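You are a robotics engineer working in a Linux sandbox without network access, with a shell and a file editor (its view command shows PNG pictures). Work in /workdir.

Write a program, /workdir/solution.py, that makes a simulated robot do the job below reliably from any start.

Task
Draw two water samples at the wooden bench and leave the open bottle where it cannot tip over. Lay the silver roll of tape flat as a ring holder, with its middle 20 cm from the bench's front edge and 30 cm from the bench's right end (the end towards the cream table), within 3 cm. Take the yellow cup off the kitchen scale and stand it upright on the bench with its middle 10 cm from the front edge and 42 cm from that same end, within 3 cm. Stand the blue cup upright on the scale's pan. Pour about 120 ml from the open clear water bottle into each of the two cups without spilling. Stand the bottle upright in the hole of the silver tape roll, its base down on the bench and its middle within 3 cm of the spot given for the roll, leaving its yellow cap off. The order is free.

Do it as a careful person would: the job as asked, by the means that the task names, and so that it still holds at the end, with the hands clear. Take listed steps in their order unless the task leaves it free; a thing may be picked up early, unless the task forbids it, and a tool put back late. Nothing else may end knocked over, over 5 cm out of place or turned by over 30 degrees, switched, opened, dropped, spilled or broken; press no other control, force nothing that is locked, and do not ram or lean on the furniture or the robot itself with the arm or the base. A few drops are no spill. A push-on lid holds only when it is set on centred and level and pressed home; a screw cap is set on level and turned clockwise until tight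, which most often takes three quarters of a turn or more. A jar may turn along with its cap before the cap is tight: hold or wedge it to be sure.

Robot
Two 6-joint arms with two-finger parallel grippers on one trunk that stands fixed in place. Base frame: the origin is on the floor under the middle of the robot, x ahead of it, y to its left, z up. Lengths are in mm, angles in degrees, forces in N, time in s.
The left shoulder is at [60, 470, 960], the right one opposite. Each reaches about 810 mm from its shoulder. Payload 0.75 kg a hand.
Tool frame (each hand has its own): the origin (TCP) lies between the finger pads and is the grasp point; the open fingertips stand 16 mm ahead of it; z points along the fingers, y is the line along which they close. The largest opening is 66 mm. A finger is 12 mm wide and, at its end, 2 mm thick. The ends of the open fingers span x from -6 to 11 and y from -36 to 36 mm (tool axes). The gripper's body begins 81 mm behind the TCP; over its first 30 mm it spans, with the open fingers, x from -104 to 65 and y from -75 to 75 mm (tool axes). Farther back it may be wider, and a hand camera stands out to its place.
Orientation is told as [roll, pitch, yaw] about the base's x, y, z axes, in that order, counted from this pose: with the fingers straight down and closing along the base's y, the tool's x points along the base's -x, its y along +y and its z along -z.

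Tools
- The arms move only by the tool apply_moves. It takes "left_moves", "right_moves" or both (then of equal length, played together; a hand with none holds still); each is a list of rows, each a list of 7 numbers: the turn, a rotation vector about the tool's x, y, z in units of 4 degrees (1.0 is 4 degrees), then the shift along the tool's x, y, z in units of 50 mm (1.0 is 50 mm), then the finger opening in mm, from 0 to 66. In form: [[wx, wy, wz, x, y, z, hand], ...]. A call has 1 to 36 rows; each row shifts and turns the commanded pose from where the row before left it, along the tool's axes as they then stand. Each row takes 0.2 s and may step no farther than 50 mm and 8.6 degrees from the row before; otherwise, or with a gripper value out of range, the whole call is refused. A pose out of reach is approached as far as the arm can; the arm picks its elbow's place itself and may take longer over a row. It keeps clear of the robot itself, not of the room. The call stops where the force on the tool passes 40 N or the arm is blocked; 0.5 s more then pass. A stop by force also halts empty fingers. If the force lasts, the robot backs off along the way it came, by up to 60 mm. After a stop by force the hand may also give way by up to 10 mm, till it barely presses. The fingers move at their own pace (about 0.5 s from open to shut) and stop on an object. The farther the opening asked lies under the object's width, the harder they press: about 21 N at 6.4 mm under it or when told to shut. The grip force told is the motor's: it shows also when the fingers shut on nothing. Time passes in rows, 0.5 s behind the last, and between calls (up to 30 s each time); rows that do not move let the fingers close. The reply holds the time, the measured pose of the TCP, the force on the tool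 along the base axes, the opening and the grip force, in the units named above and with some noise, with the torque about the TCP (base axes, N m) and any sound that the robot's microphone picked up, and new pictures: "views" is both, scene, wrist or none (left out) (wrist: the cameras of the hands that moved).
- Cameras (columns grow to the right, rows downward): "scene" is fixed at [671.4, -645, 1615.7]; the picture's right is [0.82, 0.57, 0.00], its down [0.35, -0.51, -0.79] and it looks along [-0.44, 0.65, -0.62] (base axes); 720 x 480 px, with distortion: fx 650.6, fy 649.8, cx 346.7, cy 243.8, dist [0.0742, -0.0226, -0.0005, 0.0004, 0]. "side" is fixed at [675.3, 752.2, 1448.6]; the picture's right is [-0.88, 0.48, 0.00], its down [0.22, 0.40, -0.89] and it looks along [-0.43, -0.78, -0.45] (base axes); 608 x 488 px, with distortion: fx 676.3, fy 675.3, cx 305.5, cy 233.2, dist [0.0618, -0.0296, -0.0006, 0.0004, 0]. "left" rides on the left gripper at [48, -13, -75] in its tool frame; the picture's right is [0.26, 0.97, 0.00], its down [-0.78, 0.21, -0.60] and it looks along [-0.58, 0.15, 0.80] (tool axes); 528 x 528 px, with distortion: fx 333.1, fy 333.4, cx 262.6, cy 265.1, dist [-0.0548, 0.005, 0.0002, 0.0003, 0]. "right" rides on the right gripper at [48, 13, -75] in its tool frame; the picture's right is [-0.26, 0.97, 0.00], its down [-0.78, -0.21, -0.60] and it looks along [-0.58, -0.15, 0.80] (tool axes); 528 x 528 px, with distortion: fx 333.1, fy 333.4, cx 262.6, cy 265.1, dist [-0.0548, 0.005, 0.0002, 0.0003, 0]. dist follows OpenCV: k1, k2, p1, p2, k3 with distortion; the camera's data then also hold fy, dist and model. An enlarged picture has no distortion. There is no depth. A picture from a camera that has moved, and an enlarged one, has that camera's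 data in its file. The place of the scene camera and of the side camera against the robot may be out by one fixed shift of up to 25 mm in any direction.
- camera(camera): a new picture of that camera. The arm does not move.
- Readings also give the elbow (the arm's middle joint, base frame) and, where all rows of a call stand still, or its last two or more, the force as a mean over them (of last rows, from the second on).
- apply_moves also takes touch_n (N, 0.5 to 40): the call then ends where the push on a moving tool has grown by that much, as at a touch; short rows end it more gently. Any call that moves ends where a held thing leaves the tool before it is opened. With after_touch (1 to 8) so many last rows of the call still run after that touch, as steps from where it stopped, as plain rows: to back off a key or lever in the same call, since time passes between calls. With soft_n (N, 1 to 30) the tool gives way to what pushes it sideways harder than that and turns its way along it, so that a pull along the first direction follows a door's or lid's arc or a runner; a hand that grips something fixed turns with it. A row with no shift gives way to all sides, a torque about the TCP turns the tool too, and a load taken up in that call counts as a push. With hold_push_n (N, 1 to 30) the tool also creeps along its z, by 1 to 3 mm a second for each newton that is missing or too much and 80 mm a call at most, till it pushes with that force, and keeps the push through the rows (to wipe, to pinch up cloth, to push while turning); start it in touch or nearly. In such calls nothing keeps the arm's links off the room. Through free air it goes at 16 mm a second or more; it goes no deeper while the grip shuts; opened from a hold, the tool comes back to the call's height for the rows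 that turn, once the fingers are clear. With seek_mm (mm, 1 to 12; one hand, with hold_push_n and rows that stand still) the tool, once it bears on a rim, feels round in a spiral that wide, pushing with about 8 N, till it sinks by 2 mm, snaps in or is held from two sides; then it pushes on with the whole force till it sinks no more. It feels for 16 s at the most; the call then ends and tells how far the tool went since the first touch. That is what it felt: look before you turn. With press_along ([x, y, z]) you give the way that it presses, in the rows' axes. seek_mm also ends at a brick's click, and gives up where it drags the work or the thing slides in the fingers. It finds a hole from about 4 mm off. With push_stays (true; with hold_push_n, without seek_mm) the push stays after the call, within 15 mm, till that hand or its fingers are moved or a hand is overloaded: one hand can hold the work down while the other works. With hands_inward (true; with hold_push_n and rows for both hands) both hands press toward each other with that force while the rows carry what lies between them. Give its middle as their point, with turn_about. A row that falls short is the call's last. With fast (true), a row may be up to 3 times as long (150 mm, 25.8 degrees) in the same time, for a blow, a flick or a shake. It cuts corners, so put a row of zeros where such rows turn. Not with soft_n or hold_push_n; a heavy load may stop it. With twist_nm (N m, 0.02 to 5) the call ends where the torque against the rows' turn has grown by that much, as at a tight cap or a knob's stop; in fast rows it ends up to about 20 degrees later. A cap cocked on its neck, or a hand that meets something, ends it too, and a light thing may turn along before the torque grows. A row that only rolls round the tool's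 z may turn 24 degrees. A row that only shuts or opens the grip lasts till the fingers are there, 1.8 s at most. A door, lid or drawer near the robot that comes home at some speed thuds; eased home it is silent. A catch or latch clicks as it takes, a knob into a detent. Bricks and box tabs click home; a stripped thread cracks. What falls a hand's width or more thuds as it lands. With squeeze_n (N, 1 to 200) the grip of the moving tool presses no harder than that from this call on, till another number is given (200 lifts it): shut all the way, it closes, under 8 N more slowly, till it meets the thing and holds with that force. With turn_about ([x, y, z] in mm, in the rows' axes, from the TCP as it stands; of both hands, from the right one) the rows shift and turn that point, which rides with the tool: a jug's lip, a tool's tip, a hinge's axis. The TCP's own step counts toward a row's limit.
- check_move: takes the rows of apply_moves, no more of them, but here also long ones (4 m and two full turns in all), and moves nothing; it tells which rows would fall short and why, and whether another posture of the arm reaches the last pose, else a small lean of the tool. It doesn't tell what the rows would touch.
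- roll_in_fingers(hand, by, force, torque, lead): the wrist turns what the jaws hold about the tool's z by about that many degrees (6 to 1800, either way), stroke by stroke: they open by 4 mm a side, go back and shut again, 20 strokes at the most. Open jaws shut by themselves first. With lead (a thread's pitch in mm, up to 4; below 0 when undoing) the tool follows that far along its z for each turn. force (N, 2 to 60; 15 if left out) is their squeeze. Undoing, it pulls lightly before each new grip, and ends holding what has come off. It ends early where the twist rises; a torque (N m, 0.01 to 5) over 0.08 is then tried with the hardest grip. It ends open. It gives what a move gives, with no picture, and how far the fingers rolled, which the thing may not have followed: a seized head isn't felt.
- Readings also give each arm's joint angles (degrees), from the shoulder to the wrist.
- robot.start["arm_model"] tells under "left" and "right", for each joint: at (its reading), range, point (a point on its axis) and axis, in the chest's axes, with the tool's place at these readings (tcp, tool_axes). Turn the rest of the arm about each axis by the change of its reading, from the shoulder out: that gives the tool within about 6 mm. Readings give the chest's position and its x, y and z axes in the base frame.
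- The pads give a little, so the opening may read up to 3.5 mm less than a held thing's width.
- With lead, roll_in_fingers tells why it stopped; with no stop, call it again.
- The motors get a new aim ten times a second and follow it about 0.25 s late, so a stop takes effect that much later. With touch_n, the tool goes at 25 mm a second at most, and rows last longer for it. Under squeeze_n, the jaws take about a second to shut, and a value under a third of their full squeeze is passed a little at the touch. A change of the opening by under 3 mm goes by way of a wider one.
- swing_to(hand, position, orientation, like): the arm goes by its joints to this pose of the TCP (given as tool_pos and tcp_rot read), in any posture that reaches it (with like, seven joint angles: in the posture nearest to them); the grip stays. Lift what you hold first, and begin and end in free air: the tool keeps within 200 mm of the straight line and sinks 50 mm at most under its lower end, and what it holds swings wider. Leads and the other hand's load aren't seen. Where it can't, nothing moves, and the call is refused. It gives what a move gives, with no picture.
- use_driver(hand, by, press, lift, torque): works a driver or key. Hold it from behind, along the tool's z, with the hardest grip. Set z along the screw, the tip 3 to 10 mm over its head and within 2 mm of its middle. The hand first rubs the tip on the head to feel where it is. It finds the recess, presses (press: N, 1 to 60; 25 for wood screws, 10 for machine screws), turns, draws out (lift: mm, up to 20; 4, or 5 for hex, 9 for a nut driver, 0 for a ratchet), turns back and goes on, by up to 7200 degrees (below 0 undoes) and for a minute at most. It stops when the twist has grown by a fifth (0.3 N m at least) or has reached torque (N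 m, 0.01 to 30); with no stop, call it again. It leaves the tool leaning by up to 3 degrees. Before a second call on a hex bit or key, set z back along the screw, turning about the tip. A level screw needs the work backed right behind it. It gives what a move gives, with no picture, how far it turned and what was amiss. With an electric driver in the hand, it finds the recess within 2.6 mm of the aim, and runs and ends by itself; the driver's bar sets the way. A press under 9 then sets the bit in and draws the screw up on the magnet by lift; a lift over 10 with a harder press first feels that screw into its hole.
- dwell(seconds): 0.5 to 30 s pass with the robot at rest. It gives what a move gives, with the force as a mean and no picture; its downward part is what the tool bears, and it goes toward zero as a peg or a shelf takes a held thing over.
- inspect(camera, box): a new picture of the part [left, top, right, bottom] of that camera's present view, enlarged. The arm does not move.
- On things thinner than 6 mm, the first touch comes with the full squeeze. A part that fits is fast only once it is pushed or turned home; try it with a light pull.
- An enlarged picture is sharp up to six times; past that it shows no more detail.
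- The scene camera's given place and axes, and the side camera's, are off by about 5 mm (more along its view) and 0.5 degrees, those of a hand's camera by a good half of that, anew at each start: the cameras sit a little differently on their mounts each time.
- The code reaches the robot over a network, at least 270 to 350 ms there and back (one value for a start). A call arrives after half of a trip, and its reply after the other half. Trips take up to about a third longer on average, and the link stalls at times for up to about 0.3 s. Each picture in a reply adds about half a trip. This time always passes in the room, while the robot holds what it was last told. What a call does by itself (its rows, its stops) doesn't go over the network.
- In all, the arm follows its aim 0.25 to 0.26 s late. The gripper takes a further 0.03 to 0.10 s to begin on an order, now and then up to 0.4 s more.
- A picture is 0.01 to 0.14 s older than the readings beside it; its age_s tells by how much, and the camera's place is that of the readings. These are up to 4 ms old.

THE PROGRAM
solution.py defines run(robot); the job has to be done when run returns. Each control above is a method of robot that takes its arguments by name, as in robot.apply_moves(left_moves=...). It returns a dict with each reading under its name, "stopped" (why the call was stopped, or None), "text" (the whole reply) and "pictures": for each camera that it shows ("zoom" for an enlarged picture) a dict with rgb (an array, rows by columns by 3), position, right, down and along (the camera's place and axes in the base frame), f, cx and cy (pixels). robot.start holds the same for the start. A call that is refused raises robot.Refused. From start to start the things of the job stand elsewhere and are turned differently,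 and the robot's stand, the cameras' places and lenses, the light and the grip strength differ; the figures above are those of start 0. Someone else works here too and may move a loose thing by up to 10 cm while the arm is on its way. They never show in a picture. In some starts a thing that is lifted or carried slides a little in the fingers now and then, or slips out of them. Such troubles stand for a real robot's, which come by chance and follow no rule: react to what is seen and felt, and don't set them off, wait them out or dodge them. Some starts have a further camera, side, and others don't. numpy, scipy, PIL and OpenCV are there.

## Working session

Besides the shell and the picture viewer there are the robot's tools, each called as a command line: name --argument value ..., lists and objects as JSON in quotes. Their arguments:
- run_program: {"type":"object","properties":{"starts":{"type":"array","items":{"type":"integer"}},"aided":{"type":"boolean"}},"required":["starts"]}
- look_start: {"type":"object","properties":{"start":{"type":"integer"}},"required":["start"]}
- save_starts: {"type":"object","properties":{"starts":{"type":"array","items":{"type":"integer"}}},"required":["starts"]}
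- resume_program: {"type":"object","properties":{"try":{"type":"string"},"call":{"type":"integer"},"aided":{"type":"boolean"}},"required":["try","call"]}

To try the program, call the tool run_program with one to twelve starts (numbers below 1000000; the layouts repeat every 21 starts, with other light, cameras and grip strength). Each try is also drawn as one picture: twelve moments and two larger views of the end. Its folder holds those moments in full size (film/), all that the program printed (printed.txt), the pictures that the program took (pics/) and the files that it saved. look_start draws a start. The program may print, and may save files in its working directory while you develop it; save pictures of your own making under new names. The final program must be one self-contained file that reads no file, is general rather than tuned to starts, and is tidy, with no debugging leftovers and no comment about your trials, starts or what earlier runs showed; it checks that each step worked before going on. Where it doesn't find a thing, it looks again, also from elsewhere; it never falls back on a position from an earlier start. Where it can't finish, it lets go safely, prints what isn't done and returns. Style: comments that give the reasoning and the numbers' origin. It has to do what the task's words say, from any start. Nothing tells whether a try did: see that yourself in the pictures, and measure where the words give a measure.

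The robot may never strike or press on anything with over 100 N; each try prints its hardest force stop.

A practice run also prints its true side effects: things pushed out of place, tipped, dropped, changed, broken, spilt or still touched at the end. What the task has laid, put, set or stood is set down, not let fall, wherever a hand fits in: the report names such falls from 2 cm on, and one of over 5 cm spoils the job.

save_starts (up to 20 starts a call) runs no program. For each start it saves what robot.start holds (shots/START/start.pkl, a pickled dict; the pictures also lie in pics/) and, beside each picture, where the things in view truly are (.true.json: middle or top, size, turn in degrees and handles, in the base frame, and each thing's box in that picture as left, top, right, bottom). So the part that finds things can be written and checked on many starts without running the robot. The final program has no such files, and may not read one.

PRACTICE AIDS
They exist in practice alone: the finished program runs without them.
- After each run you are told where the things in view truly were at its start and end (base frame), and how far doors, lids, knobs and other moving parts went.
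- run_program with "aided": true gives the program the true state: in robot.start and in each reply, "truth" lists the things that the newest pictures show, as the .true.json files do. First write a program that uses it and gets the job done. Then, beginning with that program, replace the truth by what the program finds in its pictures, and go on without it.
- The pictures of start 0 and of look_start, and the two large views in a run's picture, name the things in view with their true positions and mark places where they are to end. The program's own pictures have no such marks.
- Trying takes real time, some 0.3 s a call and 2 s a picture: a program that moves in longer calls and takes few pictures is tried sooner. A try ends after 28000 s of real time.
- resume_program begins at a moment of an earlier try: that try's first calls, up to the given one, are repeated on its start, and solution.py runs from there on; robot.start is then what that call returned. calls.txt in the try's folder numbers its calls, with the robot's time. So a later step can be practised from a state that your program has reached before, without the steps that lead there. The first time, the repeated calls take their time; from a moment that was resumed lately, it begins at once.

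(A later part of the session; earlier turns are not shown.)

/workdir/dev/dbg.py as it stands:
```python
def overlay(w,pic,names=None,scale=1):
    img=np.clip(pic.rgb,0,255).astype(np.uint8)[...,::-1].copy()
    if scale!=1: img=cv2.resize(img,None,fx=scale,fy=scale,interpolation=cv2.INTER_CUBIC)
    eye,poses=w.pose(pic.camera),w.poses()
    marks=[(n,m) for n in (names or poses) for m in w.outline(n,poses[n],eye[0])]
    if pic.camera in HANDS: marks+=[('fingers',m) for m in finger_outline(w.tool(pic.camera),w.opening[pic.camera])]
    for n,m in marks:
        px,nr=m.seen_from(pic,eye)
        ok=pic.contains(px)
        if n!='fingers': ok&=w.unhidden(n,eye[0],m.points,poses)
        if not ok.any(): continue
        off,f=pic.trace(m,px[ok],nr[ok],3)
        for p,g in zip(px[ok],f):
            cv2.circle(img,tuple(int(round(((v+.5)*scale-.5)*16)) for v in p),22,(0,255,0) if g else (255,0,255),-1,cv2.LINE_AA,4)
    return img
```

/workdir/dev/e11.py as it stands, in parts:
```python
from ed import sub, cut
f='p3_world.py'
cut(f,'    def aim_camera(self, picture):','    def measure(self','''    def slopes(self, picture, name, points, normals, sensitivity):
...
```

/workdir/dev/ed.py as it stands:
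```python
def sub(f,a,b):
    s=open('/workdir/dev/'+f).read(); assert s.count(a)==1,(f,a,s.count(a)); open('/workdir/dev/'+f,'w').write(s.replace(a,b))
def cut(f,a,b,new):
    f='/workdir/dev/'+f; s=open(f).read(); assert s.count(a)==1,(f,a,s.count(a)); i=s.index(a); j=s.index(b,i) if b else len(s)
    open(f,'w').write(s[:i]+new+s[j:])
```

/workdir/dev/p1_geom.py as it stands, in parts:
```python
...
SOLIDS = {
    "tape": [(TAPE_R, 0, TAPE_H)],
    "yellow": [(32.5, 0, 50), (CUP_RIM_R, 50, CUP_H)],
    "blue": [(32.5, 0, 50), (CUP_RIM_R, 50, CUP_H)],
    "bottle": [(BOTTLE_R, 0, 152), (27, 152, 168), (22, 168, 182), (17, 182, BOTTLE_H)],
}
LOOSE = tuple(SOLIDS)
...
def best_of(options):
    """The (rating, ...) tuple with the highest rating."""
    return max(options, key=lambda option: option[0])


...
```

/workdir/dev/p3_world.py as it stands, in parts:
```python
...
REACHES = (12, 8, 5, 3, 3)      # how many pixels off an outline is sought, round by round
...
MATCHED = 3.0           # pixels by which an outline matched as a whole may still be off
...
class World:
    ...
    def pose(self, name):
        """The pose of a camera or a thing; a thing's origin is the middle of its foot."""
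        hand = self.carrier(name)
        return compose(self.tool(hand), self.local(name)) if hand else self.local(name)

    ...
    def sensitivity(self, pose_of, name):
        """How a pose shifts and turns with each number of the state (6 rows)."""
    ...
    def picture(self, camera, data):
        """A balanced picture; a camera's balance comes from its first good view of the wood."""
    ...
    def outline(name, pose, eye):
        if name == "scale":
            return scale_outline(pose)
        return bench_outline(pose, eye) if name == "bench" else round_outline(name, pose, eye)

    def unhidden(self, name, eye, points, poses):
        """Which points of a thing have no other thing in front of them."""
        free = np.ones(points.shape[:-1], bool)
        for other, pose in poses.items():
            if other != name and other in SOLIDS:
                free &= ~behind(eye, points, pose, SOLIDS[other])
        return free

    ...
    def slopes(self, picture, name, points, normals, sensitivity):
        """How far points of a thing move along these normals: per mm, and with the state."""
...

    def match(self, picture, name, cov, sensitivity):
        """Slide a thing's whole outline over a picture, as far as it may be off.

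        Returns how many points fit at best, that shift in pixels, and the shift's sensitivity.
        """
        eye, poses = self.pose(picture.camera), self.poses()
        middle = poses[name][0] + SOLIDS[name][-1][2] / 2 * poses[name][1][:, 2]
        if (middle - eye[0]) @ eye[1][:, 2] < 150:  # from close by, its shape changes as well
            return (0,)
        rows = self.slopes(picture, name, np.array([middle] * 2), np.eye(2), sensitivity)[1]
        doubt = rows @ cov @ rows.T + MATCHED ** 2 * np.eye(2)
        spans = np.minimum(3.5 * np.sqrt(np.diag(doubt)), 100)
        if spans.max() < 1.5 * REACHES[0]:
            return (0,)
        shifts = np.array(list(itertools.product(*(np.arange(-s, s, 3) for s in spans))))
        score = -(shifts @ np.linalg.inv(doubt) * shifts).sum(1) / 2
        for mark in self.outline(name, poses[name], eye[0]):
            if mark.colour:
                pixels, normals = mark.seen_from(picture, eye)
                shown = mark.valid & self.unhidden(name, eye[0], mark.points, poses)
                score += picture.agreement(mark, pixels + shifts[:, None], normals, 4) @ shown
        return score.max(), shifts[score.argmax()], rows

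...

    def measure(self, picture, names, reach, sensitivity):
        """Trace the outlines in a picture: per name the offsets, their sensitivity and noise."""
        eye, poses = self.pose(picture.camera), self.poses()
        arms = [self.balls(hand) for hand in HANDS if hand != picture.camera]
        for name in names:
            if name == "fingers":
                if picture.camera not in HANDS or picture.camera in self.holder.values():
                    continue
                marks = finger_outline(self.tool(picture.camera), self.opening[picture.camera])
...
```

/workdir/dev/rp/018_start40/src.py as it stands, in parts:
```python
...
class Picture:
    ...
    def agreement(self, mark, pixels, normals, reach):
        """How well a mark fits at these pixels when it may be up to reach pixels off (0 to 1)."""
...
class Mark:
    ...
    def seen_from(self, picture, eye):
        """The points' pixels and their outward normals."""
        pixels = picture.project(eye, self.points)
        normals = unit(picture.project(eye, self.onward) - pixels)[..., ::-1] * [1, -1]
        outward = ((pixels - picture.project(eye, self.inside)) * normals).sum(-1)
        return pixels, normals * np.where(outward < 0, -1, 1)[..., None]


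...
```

```bash
cd /workdir/dev; cat p7_job.py; cat bs2.py; cat /tmp/d1.py
```

```text
# ---------------------------------------------------------------------------------------------
# The job
# ---------------------------------------------------------------------------------------------
SPOTS = {"tape": ("bench", TAPE_SPOT), "yellow": ("bench", YELLOW_SPOT),
         "blue": ("scale", PAN_MIDDLE)}
NEAR_ENOUGH = 15.0      # of the 30 mm allowed; the rest covers the error in seeing and the hole
MOST_STEPS, MOST_MISHAPS = 50, 12   # the job has ten steps; the others are for mishaps

# Pouring is a roll of the wrist alone, which the arm does smoothly. At its end the lip is short
# of the cup's middle, so that the stream has the far half to land in, and a little above the rim.
LIP_SHORT, LIP_ABOVE = 12.0, 21.0
FIRST_DROP, GRAMS_PER_DEGREE = 77.5, 20.0   # read off the scale while tilting the full bottle
DRY_TILT = 62.0
# Water goes on running after the display is read: these shares of the last gain are still to
# come if the bottle stays as it is, and if it is righted at once.
RUN_ON, RUN_ON_RIGHTED = 0.55, 0.15

# Places from which the hands survey the bench before anything is known: (hand, TCP, yaw). The
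# fingers point down and stay above the bottle's height.
SURVEY = [("right", (290, -215, 1190), 50), ("left", (255, 190, 1190), -55),
          ("left", (340, 270, 1190), -70), ("right", (330, -330, 1190), 68),
          ("right", (360, -380, 1190), -120), ("right", (330, -440, 1190), -100),
          ("right", (290, -215, 1190), 20), ("left", (255, 190, 1190), -25),
          ("right", (340, -270, 1190), -95)]
WORKPLACE = np.array([430.0, -50.0, 960.0]), 270.0   # middle and radius of what both arms reach
WANTED = ("yellow", "scale", "blue", "tape", "bottle", "bench")


class Job(Handler):
    def __init__(self, robot):
        super().__init__(robot)
        self.home = dict(self.world.read)
        self.empty = {}             # what the scale showed before each cup was filled
        self.filled = set()
        self.surveys = 0
        self.lookouts = []          # further poses from which the left hand could watch
        self.rim_hits = 0

    def goal(self, name):
        return self.world.spot(*SPOTS[name])

    def knows_all(self):
        return all(map(self.world.knows, WANTED))

    def seek(self, pictures, names):
        for name in names:
            if not self.world.knows(name) and (name != "scale" or self.world.knows("yellow")):
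                self.world.locate(name, pictures)

    def first_look(self):
        """The fingers show how the hands' cameras are mounted; the fixed cameras show the rest."""
        for hand in HANDS:
            self.world.fit([self.eyes.first[hand]], ["fingers"])
        self.seek(self.eyes.take([], *WORKPLACE), WANTED[:5])

    def survey(self):
        """Look from the next place for what is still unknown, learning that arm's errors."""
        if self.surveys == len(SURVEY):
            raise Trouble("could not find the " + ", the ".join(
                TITLE[name] for name in WANTED if not self.world.knows(name)))
        hand, place, yaw = SURVEY[self.surveys]
        self.surveys += 1
        self.arms[hand].swing((np.array(place, float), aim(yaw, 88)))
        pictures = self.eyes.take([hand])
        self.eyes.study(pictures)
        self.seek(pictures, WANTED if yaw < -90 else WANTED[:5])

    # ----- placing ---------------------------------------------------------------------------

    def free_spot(self, name):
        """The nearest place between the job's spots where a thing is in nobody's way."""
        world = self.world
        taken = [(self.place_of(other), widest(other)) for other in LOOSE if other != name]
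        taken += [(self.goal(other), widest(other)) for other in ("tape", "yellow")]
        taken += [(world.spot("scale", (x, y)), 40) for x in (-70, 0, 70) for y in (-45, 45)]

        def rating(local):
            here = world.spot("bench", local)
            gap = min(norm(here - place) - radius - widest(name) for place, radius in taken)
            return min(gap, 45) - norm(here - self.place_of(name)) / 20

        return "bench", max(itertools.product(range(60, 300, 20), range(160, 470, 20)), key=rating)

    def bring(self, name, spot):
        """One step toward having a thing at a spot; what is in the way goes first."""
        for other in LOOSE:
            gap = min(norm((self.place_of(other) - at)[:2]) - widest(other) - widest(name)
                      for at in (self.world.spot(*spot), self.place_of(name)))
            if other != name and gap < 4:
                return self.put(other, self.free_spot(other))
        if "bottle" in self.world.holder:
            if name == "tape":
                return self.put("bottle", self.free_spot("bottle"))
            return self.holster()
        return self.put(name, spot)

    def watch(self, points, others, distance):
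        """Bring the left hand's camera to where it sees these points while the right hand works."""
        left = self.arms["left"]
        self.lookouts = self.eyes.viewpoints(left, np.array(points), distance, others + [None])[::3]
        if self.lookouts:
            left.travel(self.lookouts.pop(0))

    def holster(self):
        """Lower the bottle through the roll's hole onto the bench. The fingers stay shut."""
        right = self.arms["right"]
        self.grasp("bottle")
        hole = self.place_of("tape")
        yaw = self.best_yaw("bottle", hole)

        # The hole is 5.7 mm wider all round. After hitting the rim, it is felt for 5 mm to one
        # side; steps of 137 degrees spread the tries evenly.
        aside = 5 * level(137 * self.rim_hits) * (self.rim_hits > 0)

        def over_hole(height=OVER_ROLL):
            return self.tool_for("bottle", self.place_of("tape") + aside + height * UP, yaw)

        rim = [hole + TAPE_H * UP + 50 * level(a) for a in range(0, 360, 45)]
        self.watch(rim + [hole + 130 * UP],
                   way_through([right.pose(), over_hole(), over_hole(0)], 60), 280)
        self.carry("bottle", over_hole, HANDS)
        if not self.is_placed("tape"):
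            return
        right.settle(over_hole(), 1.2)
        inside = over_hole(TAPE_H - 18)
        right.move(inside, speed=20)
        if right.pose()[0][2] > inside[0][2] + 5:   # going freely, it ends within 3 mm
            self.rim_hits += 1
            raise Mishap("right", "the bottle has come down on the roll's rim")
        self.check_hold("bottle", HANDS)
        if not self.bottle_in_roll():
            raise Mishap("right", "the bottle has not gone into the hole")
        self.lower("bottle", self.place_of("tape") + aside)

    # ----- pouring ---------------------------------------------------------------------------

    def weigh(self):
        """The grams on the scale's display, read by the left hand's camera."""
        world = self.world
        for tries in range(1, 13):
            picture = self.eyes.zoom("left", world.spot("scale", DISPLAY_MIDDLE), 60)
            if picture:
                world.fit([picture], ["scale"], (8, 4, 3))
                grams = read_display(picture, world.pose("left"), world.pose("scale"))
                if grams is not None:
                    return grams
            if tries % 3 == 0 and self.lookouts:
                self.arms["left"].travel(self.lookouts.pop(0))
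                self.eyes.study(self.eyes.take(["left"]))
        raise Trouble("the scale's display can't be read")

    def lip(self, tool):
        """The lowest point of the tilted bottle's mouth, at this pose of the tool."""
        foot, axes = compose(tool, self.world.local("bottle"))
        return foot + BOTTLE_H * axes[:, 2] - LIP_R * UP

    def brim(self):
        """The tilt at which the water that is left stands at the lip."""
        return FIRST_DROP + sum(self.poured.values()) / GRAMS_PER_DEGREE

    def pouring_pose(self, cup, yaw, tilt):
        """The tool's pose with the bottle tilted by a roll toward the left of yaw."""
        upright = aim(yaw, 4, -heading(-self.world.local("bottle")[1][:, 2]))
        last = upright @ about_z(-self.brim() - (SAMPLE - self.poured[cup]) / GRAMS_PER_DEGREE)
        lip = self.place_of(cup) + (CUP_H + LIP_ABOVE) * UP - LIP_SHORT * level(yaw + 90)
        return lip - self.lip((np.zeros(3), last)), upright @ about_z(-tilt)

    def pouring_way(self, cup, yaw):
        return [self.pouring_pose(cup, yaw, tilt) for tilt in np.linspace(0, self.brim() + 8, 9)]

    def plan_pour(self, cup):
        """The heading of the hand that gives the most room and the easiest posture."""
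        right, options = self.arms["right"], []
        bearing = right.bearing(self.place_of(cup))
        for yaw in bearing + np.arange(-40, 31, 4):
            way = self.pouring_way(cup, yaw)
            room = right.room(way, others=[self.home["left"]])
            options.append((min(room, 14) + right.ease(way[0]), room, yaw))
        _, room, yaw = best_of(options)
        if room < 3:
            raise Trouble(f"there is no room to pour into the {TITLE[cup]}")
        return yaw

    def pour(self, cup):
        """Fill a cup on the scale, tilting in small steps until the display shows the sample."""
        right, world = self.arms["right"], self.world
        if norm(self.place_of(cup) - self.goal("blue")) > 45:     # not wholly on the pan
            self.bring(cup, SPOTS["blue"])
            return
        self.grasp("bottle")
        yaw, planned = self.plan_pour(cup), self.place_of(cup)

        def over_cup(tilt):
            self.check_place(cup, planned, "right")
            return self.pouring_pose(cup, yaw, tilt)

        def tilt():
            return lean(world.pose("bottle")[1])

        def check_aim():
            if not self.check_hold("bottle", HANDS):
                raise Mishap("right", "it is not clear where the bottle's mouth is")

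        def gain():
            before, self.poured[cup] = self.poured[cup], self.weigh() - self.empty[cup]
            return self.poured[cup] - before

        display = [world.spot("scale", np.add(DISPLAY_MIDDLE, np.multiply(DISPLAY_HALF, corner)))
                   + UP for corner in itertools.product((-1, 1), repeat=2)]
        self.watch(display + [planned + (CUP_H + 25) * UP] * 2,
                   self.pouring_way(cup, yaw)[::2], 230)
        self.sight(self.arms["left"], cup)
        self.check_place(cup, planned, "right")
        if cup not in self.empty:
            self.empty[cup] = self.weigh()
        self.carry("bottle", lambda: over_cup(0), HANDS)
        right.move(over_cup(DRY_TILT))
        check_aim()
        right.settle(over_cup(DRY_TILT), 3)
        right.roll(tilt() - self.brim() + 2, 7.5)
        while True:
            seen, missed = world.fit(self.eyes.take(HANDS), ["bottle", cup], (5, 3))
            if missed or "bottle" not in seen:
                check_aim()
            # The bottle may slide in the fingers; that the arm rises as it empties is harmless.
            off = over_cup(tilt())[0] - right.pose()[0]
            gained = gain()
            missing = SAMPLE - self.poured[cup]
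            if missing - RUN_ON_RIGHTED * gained < 4:
                break
            if tilt() > self.brim() + 8:
                raise Trouble("no water arrives on the scale")
            if norm(off[:2]) > 8 or not -20 < off[2] < 8:
                right.move(shifted(right.pose(), off), speed=20)
            right.roll(-np.clip(0.8 * (missing - RUN_ON * gained) / GRAMS_PER_DEGREE, 0, 3), 3)
        right.roll(tilt(), 18)
        gain()
        print(f"The {TITLE[cup]} holds {self.poured[cup]} ml.")
        if self.poured[cup] > 0.9 * SAMPLE:
            self.filled.add(cup)

    # ----- the whole -------------------------------------------------------------------------

    def is_placed(self, name):
        if name in self.world.holder or not self.knows_all():
            return False
        if name == "bottle":
            return self.is_placed("tape") and self.bottle_in_roll()
        return norm(self.place_of(name) - self.goal(name)) < NEAR_ENOUGH

    def withdraw(self):
        """Take the hands away from the things."""
        for hand in HANDS:
            self.release(hand)
        for hand in HANDS:
            self.arms[hand].travel(self.home[hand])
        self.look_over()

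    def look_over(self):
        """See with the fixed cameras whether everything is still where it was left."""
        if self.world.knows("bench"):
            self.eyes.study(self.eyes.take([], self.world.spot("bench", (170, 420)), 280))

    def undone(self):
        """What is left to do, in order: (words, a step toward it)."""
        def placing(name, words):
            return self.is_placed(name), words, lambda: self.bring(name, SPOTS[name])

        def filling(cup):
            return cup in self.filled, f"fill the {TITLE[cup]}", lambda: self.pour(cup)

        clear = all(norm(self.arms[hand].pose()[0] - self.home[hand][0]) < 40 for hand in HANDS)
        items = [(self.surveys >= 5 and self.knows_all(), "find the things", self.survey),
                 placing("tape", "lay the roll at its spot"), filling("yellow"),
                 placing("yellow", "stand the yellow cup at its spot"),
                 placing("blue", "stand the blue cup on the scale"), filling("blue"),
                 (self.is_placed("bottle"), "stand the bottle in the roll", self.holster),
                 (clear, "take the hands clear", self.withdraw)]
        return [(words, step) for done, words, step in items if not done]

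    def work(self):
        self.first_look()
        upset, mishaps = None, 0
        for _ in range(MOST_STEPS):
            if not self.undone():
                return
            try:
                if upset:
                    self.recover(upset)
                    upset = None
                else:
                    self.undone()[0][1]()
            except Mishap as mishap:
                upset, mishaps = mishap.hand, mishaps + 1
                if mishaps > MOST_MISHAPS:
                    break
                print(f"Going back a step: {mishap}.")
        raise Trouble("there were too many mishaps")

    def give_up(self):
        """Set down what the hands hold, and take them away. What can't be set down is kept."""
        def set_down(name):
            if self.world.load[HAND_FOR[name]]:
                self.lower(name, self.world.on_support(self.place_of(name)))

        for name in list(self.world.holder):
            if self.world.load[HAND_FOR[name]]:
                attempt(self.recover, HAND_FOR[name])
                if name == "bottle" and self.is_placed("tape"):
                    attempt(self.holster)
            if self.world.load[HAND_FOR[name]] and not attempt(self.put, name, self.free_spot(name)):
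                attempt(set_down, name)
        for hand, arm in self.arms.items():
            if self.world.load[hand]:
                print(f"The {hand} hand still holds the {TITLE[self.engaged[hand]]}.")
            elif attempt(self.release, hand) or hand not in self.engaged:
                attempt(arm.travel, self.home[hand])
        self.look_over()


def attempt(step, *arguments):
    """Whether a step went through; if not, the reason is printed."""
    try:
        step(*arguments)
        return True
    except (Mishap, Trouble) as reason:
        print(f"Stopped: {reason}.")
        return False


def run(robot):
    job = Job(robot)
    if not attempt(job.work):
        job.give_up()
    left = [words for words, _ in job.undone()]
    print("Not done: " + "; ".join(left) + "." if left else "The job is done.")
#!/usr/bin/env python3
"""bs2.py DRAWS [side] PATTERN...: survey on probe data with extra calibration errors injected"""
import sys,glob,pickle,json,os,time,build
from multiprocessing import Pool
src=build.source()
for x in filter(None,os.environ.get('SUB','').split(';;')):
    a,b=x.split('=>'); assert a in src,a; src=src.replace(a,b)
exec(src); exec('def truth'+open('t_init.py').read().split('def truth')[1].split("if __name__")[0]); exec(open('dbg.py').read())
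np.set_printoptions(precision=1,suppress=True,linewidth=200)
def unpack(r):
    r=dict(r); r['pictures']={c:dict(d,rgb=cv2.imdecode(np.frombuffer(d['rgb'],np.uint8),1)) for c,d in r['pictures'].items()}; return r
def load(p):
    o=[];f=open(p,'rb')
    while True:
        try:o.append(pickle.load(f))
        except EOFError:return o
SIDE='side' in sys.argv
POSES=[("right", (330, -330, 1190), 45), ("right", (330, -330, 1190), 68), ("right", (290, -215, 1190), 25), ("right", (290, -215, 1190), 50),("right", (360, -380, 1190), -120), ("left", (340, 270, 1190), -45), ("left", (340, 270, 1190), -70), ("left", (255, 190, 1190), -30), ("left", (255, 190, 1190), -55)]
def one(a):
    d,draw=a; L=load(d+'/calls.pkl'); s=int(d.split('start')[1]); T=truth(s); st=unpack(L[0][2]); t0=time.process_time()
    if not SIDE: st['pictures'].pop('side',None)
    Z={}; V=[]
    for n,kw,r in L[1:]:
        if n=='inspect': Z.setdefault(kw['camera'],[]).append(r)
        elif n=='camera': V.append((last,r))
        else: last=r
    class Bot:
        start=st
        def inspect(b,camera,box): return unpack(Z[camera][0])
        def camera(b,camera): return unpack(V[b.i][1])
    bot=Bot(); J=Job(bot); w=J.world; ev=[]
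    def go(i):
        bot.i=i; h=POSES[i][0]; w.note({**V[i][0],**{k:v for k,v in getattr(bot,'now',st).items() if k.startswith(HANDS[1-HANDS.index(h)])}})
        bot.now={**getattr(bot,'now',st),**{k:v for k,v in V[i][0].items() if k.startswith(h)}}
    def swing(arm,pose): go([i for i,(h,p,y) in enumerate(POSES) if h==arm.hand and norm(np.array(p)-pose[0])<1 and abs(aim(y,88)-pose[1]).max()<1e-6][0])
    Arm.swing=swing
    if draw:
        rng=np.random.default_rng(s*100+draw)
        for h in HANDS: w.state[w.slot[h,'offsets']]=rng.normal(size=6)*[1.5,2,2,3,2.5,3]*float(os.environ.get('K',.7))
    fit,real=w.fit,w.realign
    def f(p,*a):
        r=fit(p,*a)
        if r[1]: ev.append(f'{J.surveys}miss'+''.join(x[:2] for x in r[1]))
        if os.environ.get('DRAW'):
            for q in p: cv2.imwrite(f'/tmp/b_{s}_{draw}_{J.surveys}{q.camera}.jpg',overlay(w,q))
        return r
    def g(h,*a,**k):
        p=w.tool(h)[0]; r=real(h,*a,**k); m=norm(w.tool(h)[0]-p)
        if m>.01 or not r: ev.append(f'{J.surveys}re{m:.0f}' if r else f'{J.surveys}BAD')
        return r
    w.fit,w.realign=f,g
    J.first_look(); ev+=['no:'+n for n in WANTED[:5] if not w.knows(n)]
    for i in range(int(os.environ.get('N',5))): J.survey()
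    cpu=time.process_time()-t0
    if not J.knows_all(): return f'{s} {draw} UNKNOWN {[n for n in WANTED if not w.knows(n)]} {ev}',99
    out=[f'{s:3d} {draw}','abs',*(f'{n[:2]}{norm((w.pose(n)[0]-T[n])[:2]):2.0f}' for n in WANTED)]
    rel=norm((w.spot('bench',(200,570))-w.pose('yellow')[0])[:2]); out.append(f'rel{rel:2.0f}'); worst=0
    for i in (0,2,5,7):     # held out: how far the tool moves when this picture is fitted generously
        go(i); h=POSES[i][0]; pic=w.picture(h,bot.camera(h)['pictures'][h]); c0=w.cov.copy(); s0=w.state
        w.loosen((h,'offsets'),[.7]*6); state,_,t=w.solve([pic],list(w.poses()),FAR_REACHES); w.cov=c0
        tip=lambda:w.pose(h)[0]+w.pose(h)[1][:,2]*350
        p=tip(); w.state=state; m=norm(tip()-p); w.state=s0; a,b=sum(t.values()); out.append(f'{h[0]}{m:4.1f}/{a/b:.2f}'); worst=max(worst,m)
    return ' '.join(out+[f'cpu{cpu:.0f}']+ev),max(worst,rel/2)
if __name__=='__main__':
    ds=[(d,k) for p in sys.argv[2:] if p!='side' for d in sorted(glob.glob('/workdir/runs/'+p)) for k in eval(sys.argv[1])]; W=[]
    with Pool(2) as p:
        for l,m in p.imap(one,ds):
            W.append(m)
            if m>float(os.environ.get('SHOW',-1)): print(l,flush=True)
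    print('n',len(W),'median %.1f max %.1f'%(np.median(W),max(W)))
import sys,os; sys.path.insert(0,'/workdir/dev'); os.chdir('/workdir/dev')
a=sys.argv[1:]; sys.argv=sys.argv[:1]; os.environ.update(K='0.9',DRAW='1',N=a[2])
import bs2; from bs2 import *
m=World.match
def match(w,pic,name,cov,s):
    r=m(w,pic,name,cov,s)
    if len(r)>1 and pic.camera in HANDS: print(pic.camera,name,'%.1f'%r[0],r[1],np.sqrt(np.diag(r[2]@cov@r[2].T)))
    return r
World.match=match
ri=World.rough_in
def rough(w,pics,*a):
    ri(w,pics,*a); print('--')
    for p in pics:
        if not os.path.exists(f'/tmp/r_{p.camera}.jpg'): cv2.imwrite(f'/tmp/r_{p.camera}.jpg',overlay(w,p))
World.rough_in=rough
os.system('rm -f /tmp/r_*.jpg')
print(one((f'/workdir/runs/022_start{a[0]}',int(a[1]))))
```

```bash
cd /workdir/dev; cp p3_world.py /tmp/p3_greedy.py; cat > /tmp/e.py <<'EOF'
import sys; sys.path.insert(0,'/workdir/dev')
from ed import sub, cut
cut('p3_world.py','    def match(self, picture','    def measure(self','''    def match(self, picture, name, sensitivity):
        """Slide a thing's whole outline over a picture, if it may be too far off for tracing.

        Returns the shifts in pixels, how many points fit at each, and a shift's sensitivity.
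        """
        eye, poses = self.pose(picture.camera), self.poses()
        middle = poses[name][0] + SOLIDS[name][-1][2] / 2 * poses[name][1][:, 2]
        if (middle - eye[0]) @ eye[1][:, 2] < 150:  # from close by, its shape changes as well
            return None
        rows = self.slopes(picture, name, np.array([middle] * 2), np.eye(2), sensitivity)[1]
        spans = np.minimum(3.5 * np.sqrt(np.diag(rows @ self.cov @ rows.T) + MATCHED ** 2), 100)
        if spans.max() < 1.5 * REACHES[0]:
            return None
        shifts = np.array(list(itertools.product(*(np.arange(-s, s, 3) for s in spans))))
        fitting = np.zeros(len(shifts))
        for mark in self.outline(name, poses[name], eye[0]):
            if mark.colour:
                pixels, normals = mark.seen_from(picture, eye)
                shown = mark.valid & self.unhidden(name, eye[0], mark.points, poses)
                fitting += picture.agreement(mark, pixels + shifts[:, None], normals, 4) @ shown
        return shifts, fitting, rows

    def rough_in(self, pictures, names, sensitivity):
        """Bring outlines that are far off within reach of tracing.

        A single match may be false. So each takes the lead once and narrows the search for the
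        others, and the lead with the most support wins.
        """
        matches = list(filter(None, (self.match(picture, name, sensitivity) for picture in pictures
                                     for name in names if name in LOOSE)))

        def led_by(first):
            support, step, cov = 0, np.zeros_like(self.state), self.cov
            for shifts, fitting, rows in matches[first:] + matches[:first]:
                weight = np.linalg.inv(rows @ cov @ rows.T + MATCHED ** 2 * np.eye(2))
                off = shifts - rows @ step
                score = fitting - (off @ weight * off).sum(1) / 2
                if score.max() > 8:     # fewer points fit by chance
                    gain = cov @ rows.T @ weight
                    step, cov = step + gain @ off[score.argmax()], cov - gain @ rows @ cov
                    support += score.max()
            return support, step

        if matches:
            self.state = self.state + best_of(map(led_by, range(len(matches))))[1]

''')
EOF
python3 /tmp/e.py; grep -n "def best_of" -A5 p1_geom.py; cat dbg.py | head -60; cat tail.py
```

```text
82:def best_of(options):
83-    """The (rating, ...) tuple with the highest rating."""
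84-    return max(options, key=lambda option: option[0])
85-
86-
87-def norm(v):
def overlay(w,pic,names=None,scale=1):
    img=np.clip(pic.rgb,0,255).astype(np.uint8)[...,::-1].copy()
    if scale!=1: img=cv2.resize(img,None,fx=scale,fy=scale,interpolation=cv2.INTER_CUBIC)
    eye,poses=w.pose(pic.camera),w.poses()
    marks=[(n,m) for n in (names or poses) for m in w.outline(n,poses[n],eye[0])]
    if pic.camera in HANDS: marks+=[('fingers',m) for m in finger_outline(w.tool(pic.camera),w.opening[pic.camera])]
    for n,m in marks:
        px,nr=m.seen_from(pic,eye)
        ok=pic.contains(px)
        if n!='fingers': ok&=w.unhidden(n,eye[0],m.points,poses)
        if not ok.any(): continue
        off,f=pic.trace(m,px[ok],nr[ok],3)
        for p,g in zip(px[ok],f):
            cv2.circle(img,tuple(int(round(((v+.5)*scale-.5)*16)) for v in p),22,(0,255,0) if g else (255,0,255),-1,cv2.LINE_AA,4)
    return img


# ======================= development only =======================
import pickle, time, sys, os, traceback
np.set_printoptions(precision=1, suppress=True, linewidth=200)
DEV = dict(replay=None, upto=0, draw=True)
#DEVCONF
def _pack(r):
    r = dict(r)
    r['pictures'] = {c: dict(d, rgb=cv2.imencode('.png', d['rgb'])[1].tobytes()) for c, d in (r.get('pictures') or {}).items()}
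    return r
def _unpack(r):
    r = dict(r)
    r['pictures'] = {c: dict(d, rgb=cv2.imdecode(np.frombuffer(d['rgb'], np.uint8), 1)) for c, d in r['pictures'].items()}
    return r
def load_log(path):
    out = []
    with open(path, 'rb') as f:
        while True:
            try: out.append(pickle.load(f))
            except EOFError: return out
class EndOfLog(BaseException): pass
class Rec:
    def __init__(self, robot, replay=None, upto=0, out='.'):
        self.real, self.n, self.out, self.t = robot, 0, out, 0
        self.old = load_log(replay)[:upto + 1] if replay else []
        self.Refused = robot.Refused if robot else type('Refused', (Exception,), {})
        self.start = _unpack(self.old[0][2]) if self.old else robot.start
        if DEV.get('noside'): self.start = dict(self.start, pictures={c: d for c, d in self.start['pictures'].items() if c != 'side'})
        self.file = open(out + '/calls.pkl', 'wb') if robot else None
        self.save('start', {}, self.start)
        self.txt = open(out + '/log.txt', 'w')
    def save(self, name, kw, r):
        if self.file: pickle.dump((name, kw, _pack(r) if isinstance(r, dict) else r), self.file); self.file.flush()
    def __getattr__(self, name):
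        def call(**kw):
            if self.n + 1 < len(self.old):
                self.n += 1
                oname, okw, r = self.old[self.n]
                if oname != name or okw.get('camera') != kw.get('camera'):
                    say('REPLAY DIVERGES', oname, name); raise EndOfLog
                if isinstance(r, str): self.save(name, kw, r); raise self.Refused(r)
                r = _unpack(r)
            elif self.real is None: raise EndOfLog
            else:
                try: r = getattr(self.real, name)(**kw)
                except self.Refused as e:
                    self.n += 1; self.save(name, kw, str(e)); say('REFUSED', name, e); raise
                self.n += 1
            self.save(name, kw, r)
            self.t = r.get('time_s', self.t)
            for h in HANDS:
                if h + '_ft_force' in r: FORCE[h] = norm(np.array(r[h + '_ft_force']))
            if r.get('stopped'): say('STOPPED', r['stopped'])
            if r.get('sound') or 'icrophone' in r.get('text', '') or 'ound' in r.get('text', ''):
                say('TEXT', [l for l in r['text'].splitlines() if 'ound' in l or 'icrophone' in l])
            return r
        return call
REC = None; FORCE = {}
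def say(*a): print(f'{REC.n:3d} {REC.t:5.0f}s', *a, file=REC.txt, flush=True)
def brief(v):
    if isinstance(v, Arm): return v.hand
    if isinstance(v, Picture): return v.camera
    if isinstance(v, tuple) and len(v) == 2 and isinstance(v[1], np.ndarray) and v[1].shape == (3, 3):
        z = v[1][:, 2]; return f'{np.round(v[0])}y{heading(z):.0f}d{-math.degrees(math.asin(np.clip(z[2],-1,1))):.0f}'
    if isinstance(v, (list, tuple)): return '[' + ','.join(map(brief, v[:6])) + ']'
    if isinstance(v, (float, np.floating)): return f'{v:.2f}'
    return str(v)
def spy(cls, name, after=None, before=False):
    f = getattr(cls, name, None)
    if f is None: return
    def g(self, *a, **k):
        if before: say('>>', name, *map(brief, a))
        r = f(self, *a, **k)
        if after: after(self, r, *a, **k)
        return r
    setattr(cls, name, g)
#DBG
def _fit(w, r, pictures, names=None, *a):
    held = ' '.join(f'{n}@{w.local(n)[0]} foot{w.pose(n)[0]} lean{lean(w.pose(n)[1]):.1f}' for n in w.holder if n in r[0])
    one = f'{names[0]}={w.pose(names[0])[0]}' if names and len(names) == 1 and names[0] != 'fingers' else ''
    say('  fit', brief(pictures), 'seen', ','.join(r[0]), *(['MISSED', r[1]] if r[1] else []), one, held)
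    if DEV['draw']:
        os.makedirs(REC.out + '/ov', exist_ok=True)
        for p in pictures: cv2.imwrite(f'{REC.out}/ov/{p.n:03d}_{p.camera}.jpg', overlay(w, p), [1, 85])
def _err(a, pose):
    p, R = a.pose(); return f'err{(p - pose[0]) @ R} {norm(turn_between(R, pose[1])):.1f}deg q{a.world.joints[a.hand].round().astype(int)} F{FORCE.get(a.hand, 0):.0f}'
spy(World, 'picture', lambda w, r, *a: setattr(r, 'n', REC.n))
spy(World, 'fit', _fit)
TALLIES = []
spy(World, 'solve', lambda w, r, *a: TALLIES.append(r[2]))
def _tal(t): return ','.join(f'{n[:2]}{a:.0f}/{b:.0f}' for n, (a, b) in t.items() if b)
_realign = World.realign
def realign(w, hand, pictures, names, witnesses):
    TALLIES.clear(); s0 = w.state; p0 = w.tool(hand)[0]
    r = _realign(w, hand, pictures, names, witnesses)
    say('  check', hand, brief(pictures), ' -> '.join(map(_tal, TALLIES)), '' if r else 'BAD', '' if norm(w.tool(hand)[0] - p0) < 0.01 else f'REALIGNED {w.tool(hand)[0] - p0}')
    return r
World.realign = realign
_slide = World.let_slide
def let_slide(w, name, picture):
    TALLIES.clear(); r = _slide(w, name, picture)
    say('  seat', name, ' '.join(f'{t[name][0]:.0f}' for t in TALLIES), f'of {TALLIES[-1][name][1]:.0f}', '' if r else 'UNSEATED'); return r
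World.let_slide = let_slide
spy(World, 'search', lambda w, r, name, *a, **k: say('  search', name, brief(r[0]), brief(r[1][0])))
spy(Arm, 'move', lambda a, r, *p, **k: say('  move', a.hand, brief(p[-1]), _err(a, p[-1])))
spy(Arm, 'roll', lambda a, r, by, sp: say('  roll', round(by,2), 'q', a.world.joints[a.hand], a.pose()[0]))
spy(Arm, 'swing', lambda a, r, p: say('  swing', a.hand, brief(p), _err(a, p)))
spy(Arm, 'grip', lambda a, r, o: say('  grip', a.hand, o, '->', a.world.opening[a.hand]))
for _n in ('put', 'straddle', 'reach_round_bottle', 'pour', 'lower', 'release', 'holster', 'recover', 'withdraw', 'give_up'): spy(Job, _n, before=True)
for _n in ('plan_pinch', 'plan_pour', 'best_yaw', 'route', 'weigh'): spy(Job, _n, (lambda n: lambda j, r, *a, **k: say(' ', n, '->', brief(r)))(_n))
spy(Mishap, '__init__', lambda m, r, h, words: say('MISHAP', h, words))
spy(Job, '__init__', lambda j, r, *a: globals().update(JOB=j))
_run = run
def run(robot, out='.'):
    global REC
    REC = Rec(robot, DEV['replay'], DEV['upto'], out)
    t0 = time.process_time()
    try: _run(REC)
    except EndOfLog: pass
    except Exception:
        say(traceback.format_exc()); print(traceback.format_exc()[-600:])
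    w = JOB.world
    say('END cpu', round(time.process_time() - t0), *(f'{n}{p[0]}' for n, p in w.poses().items()))
    for h in HANDS: say(h, 'mount', w.block(h), 'off', w.block((h, 'offsets')), 'give', w.block((h, 'give')), 'base', w.block((h, 'base')))
```

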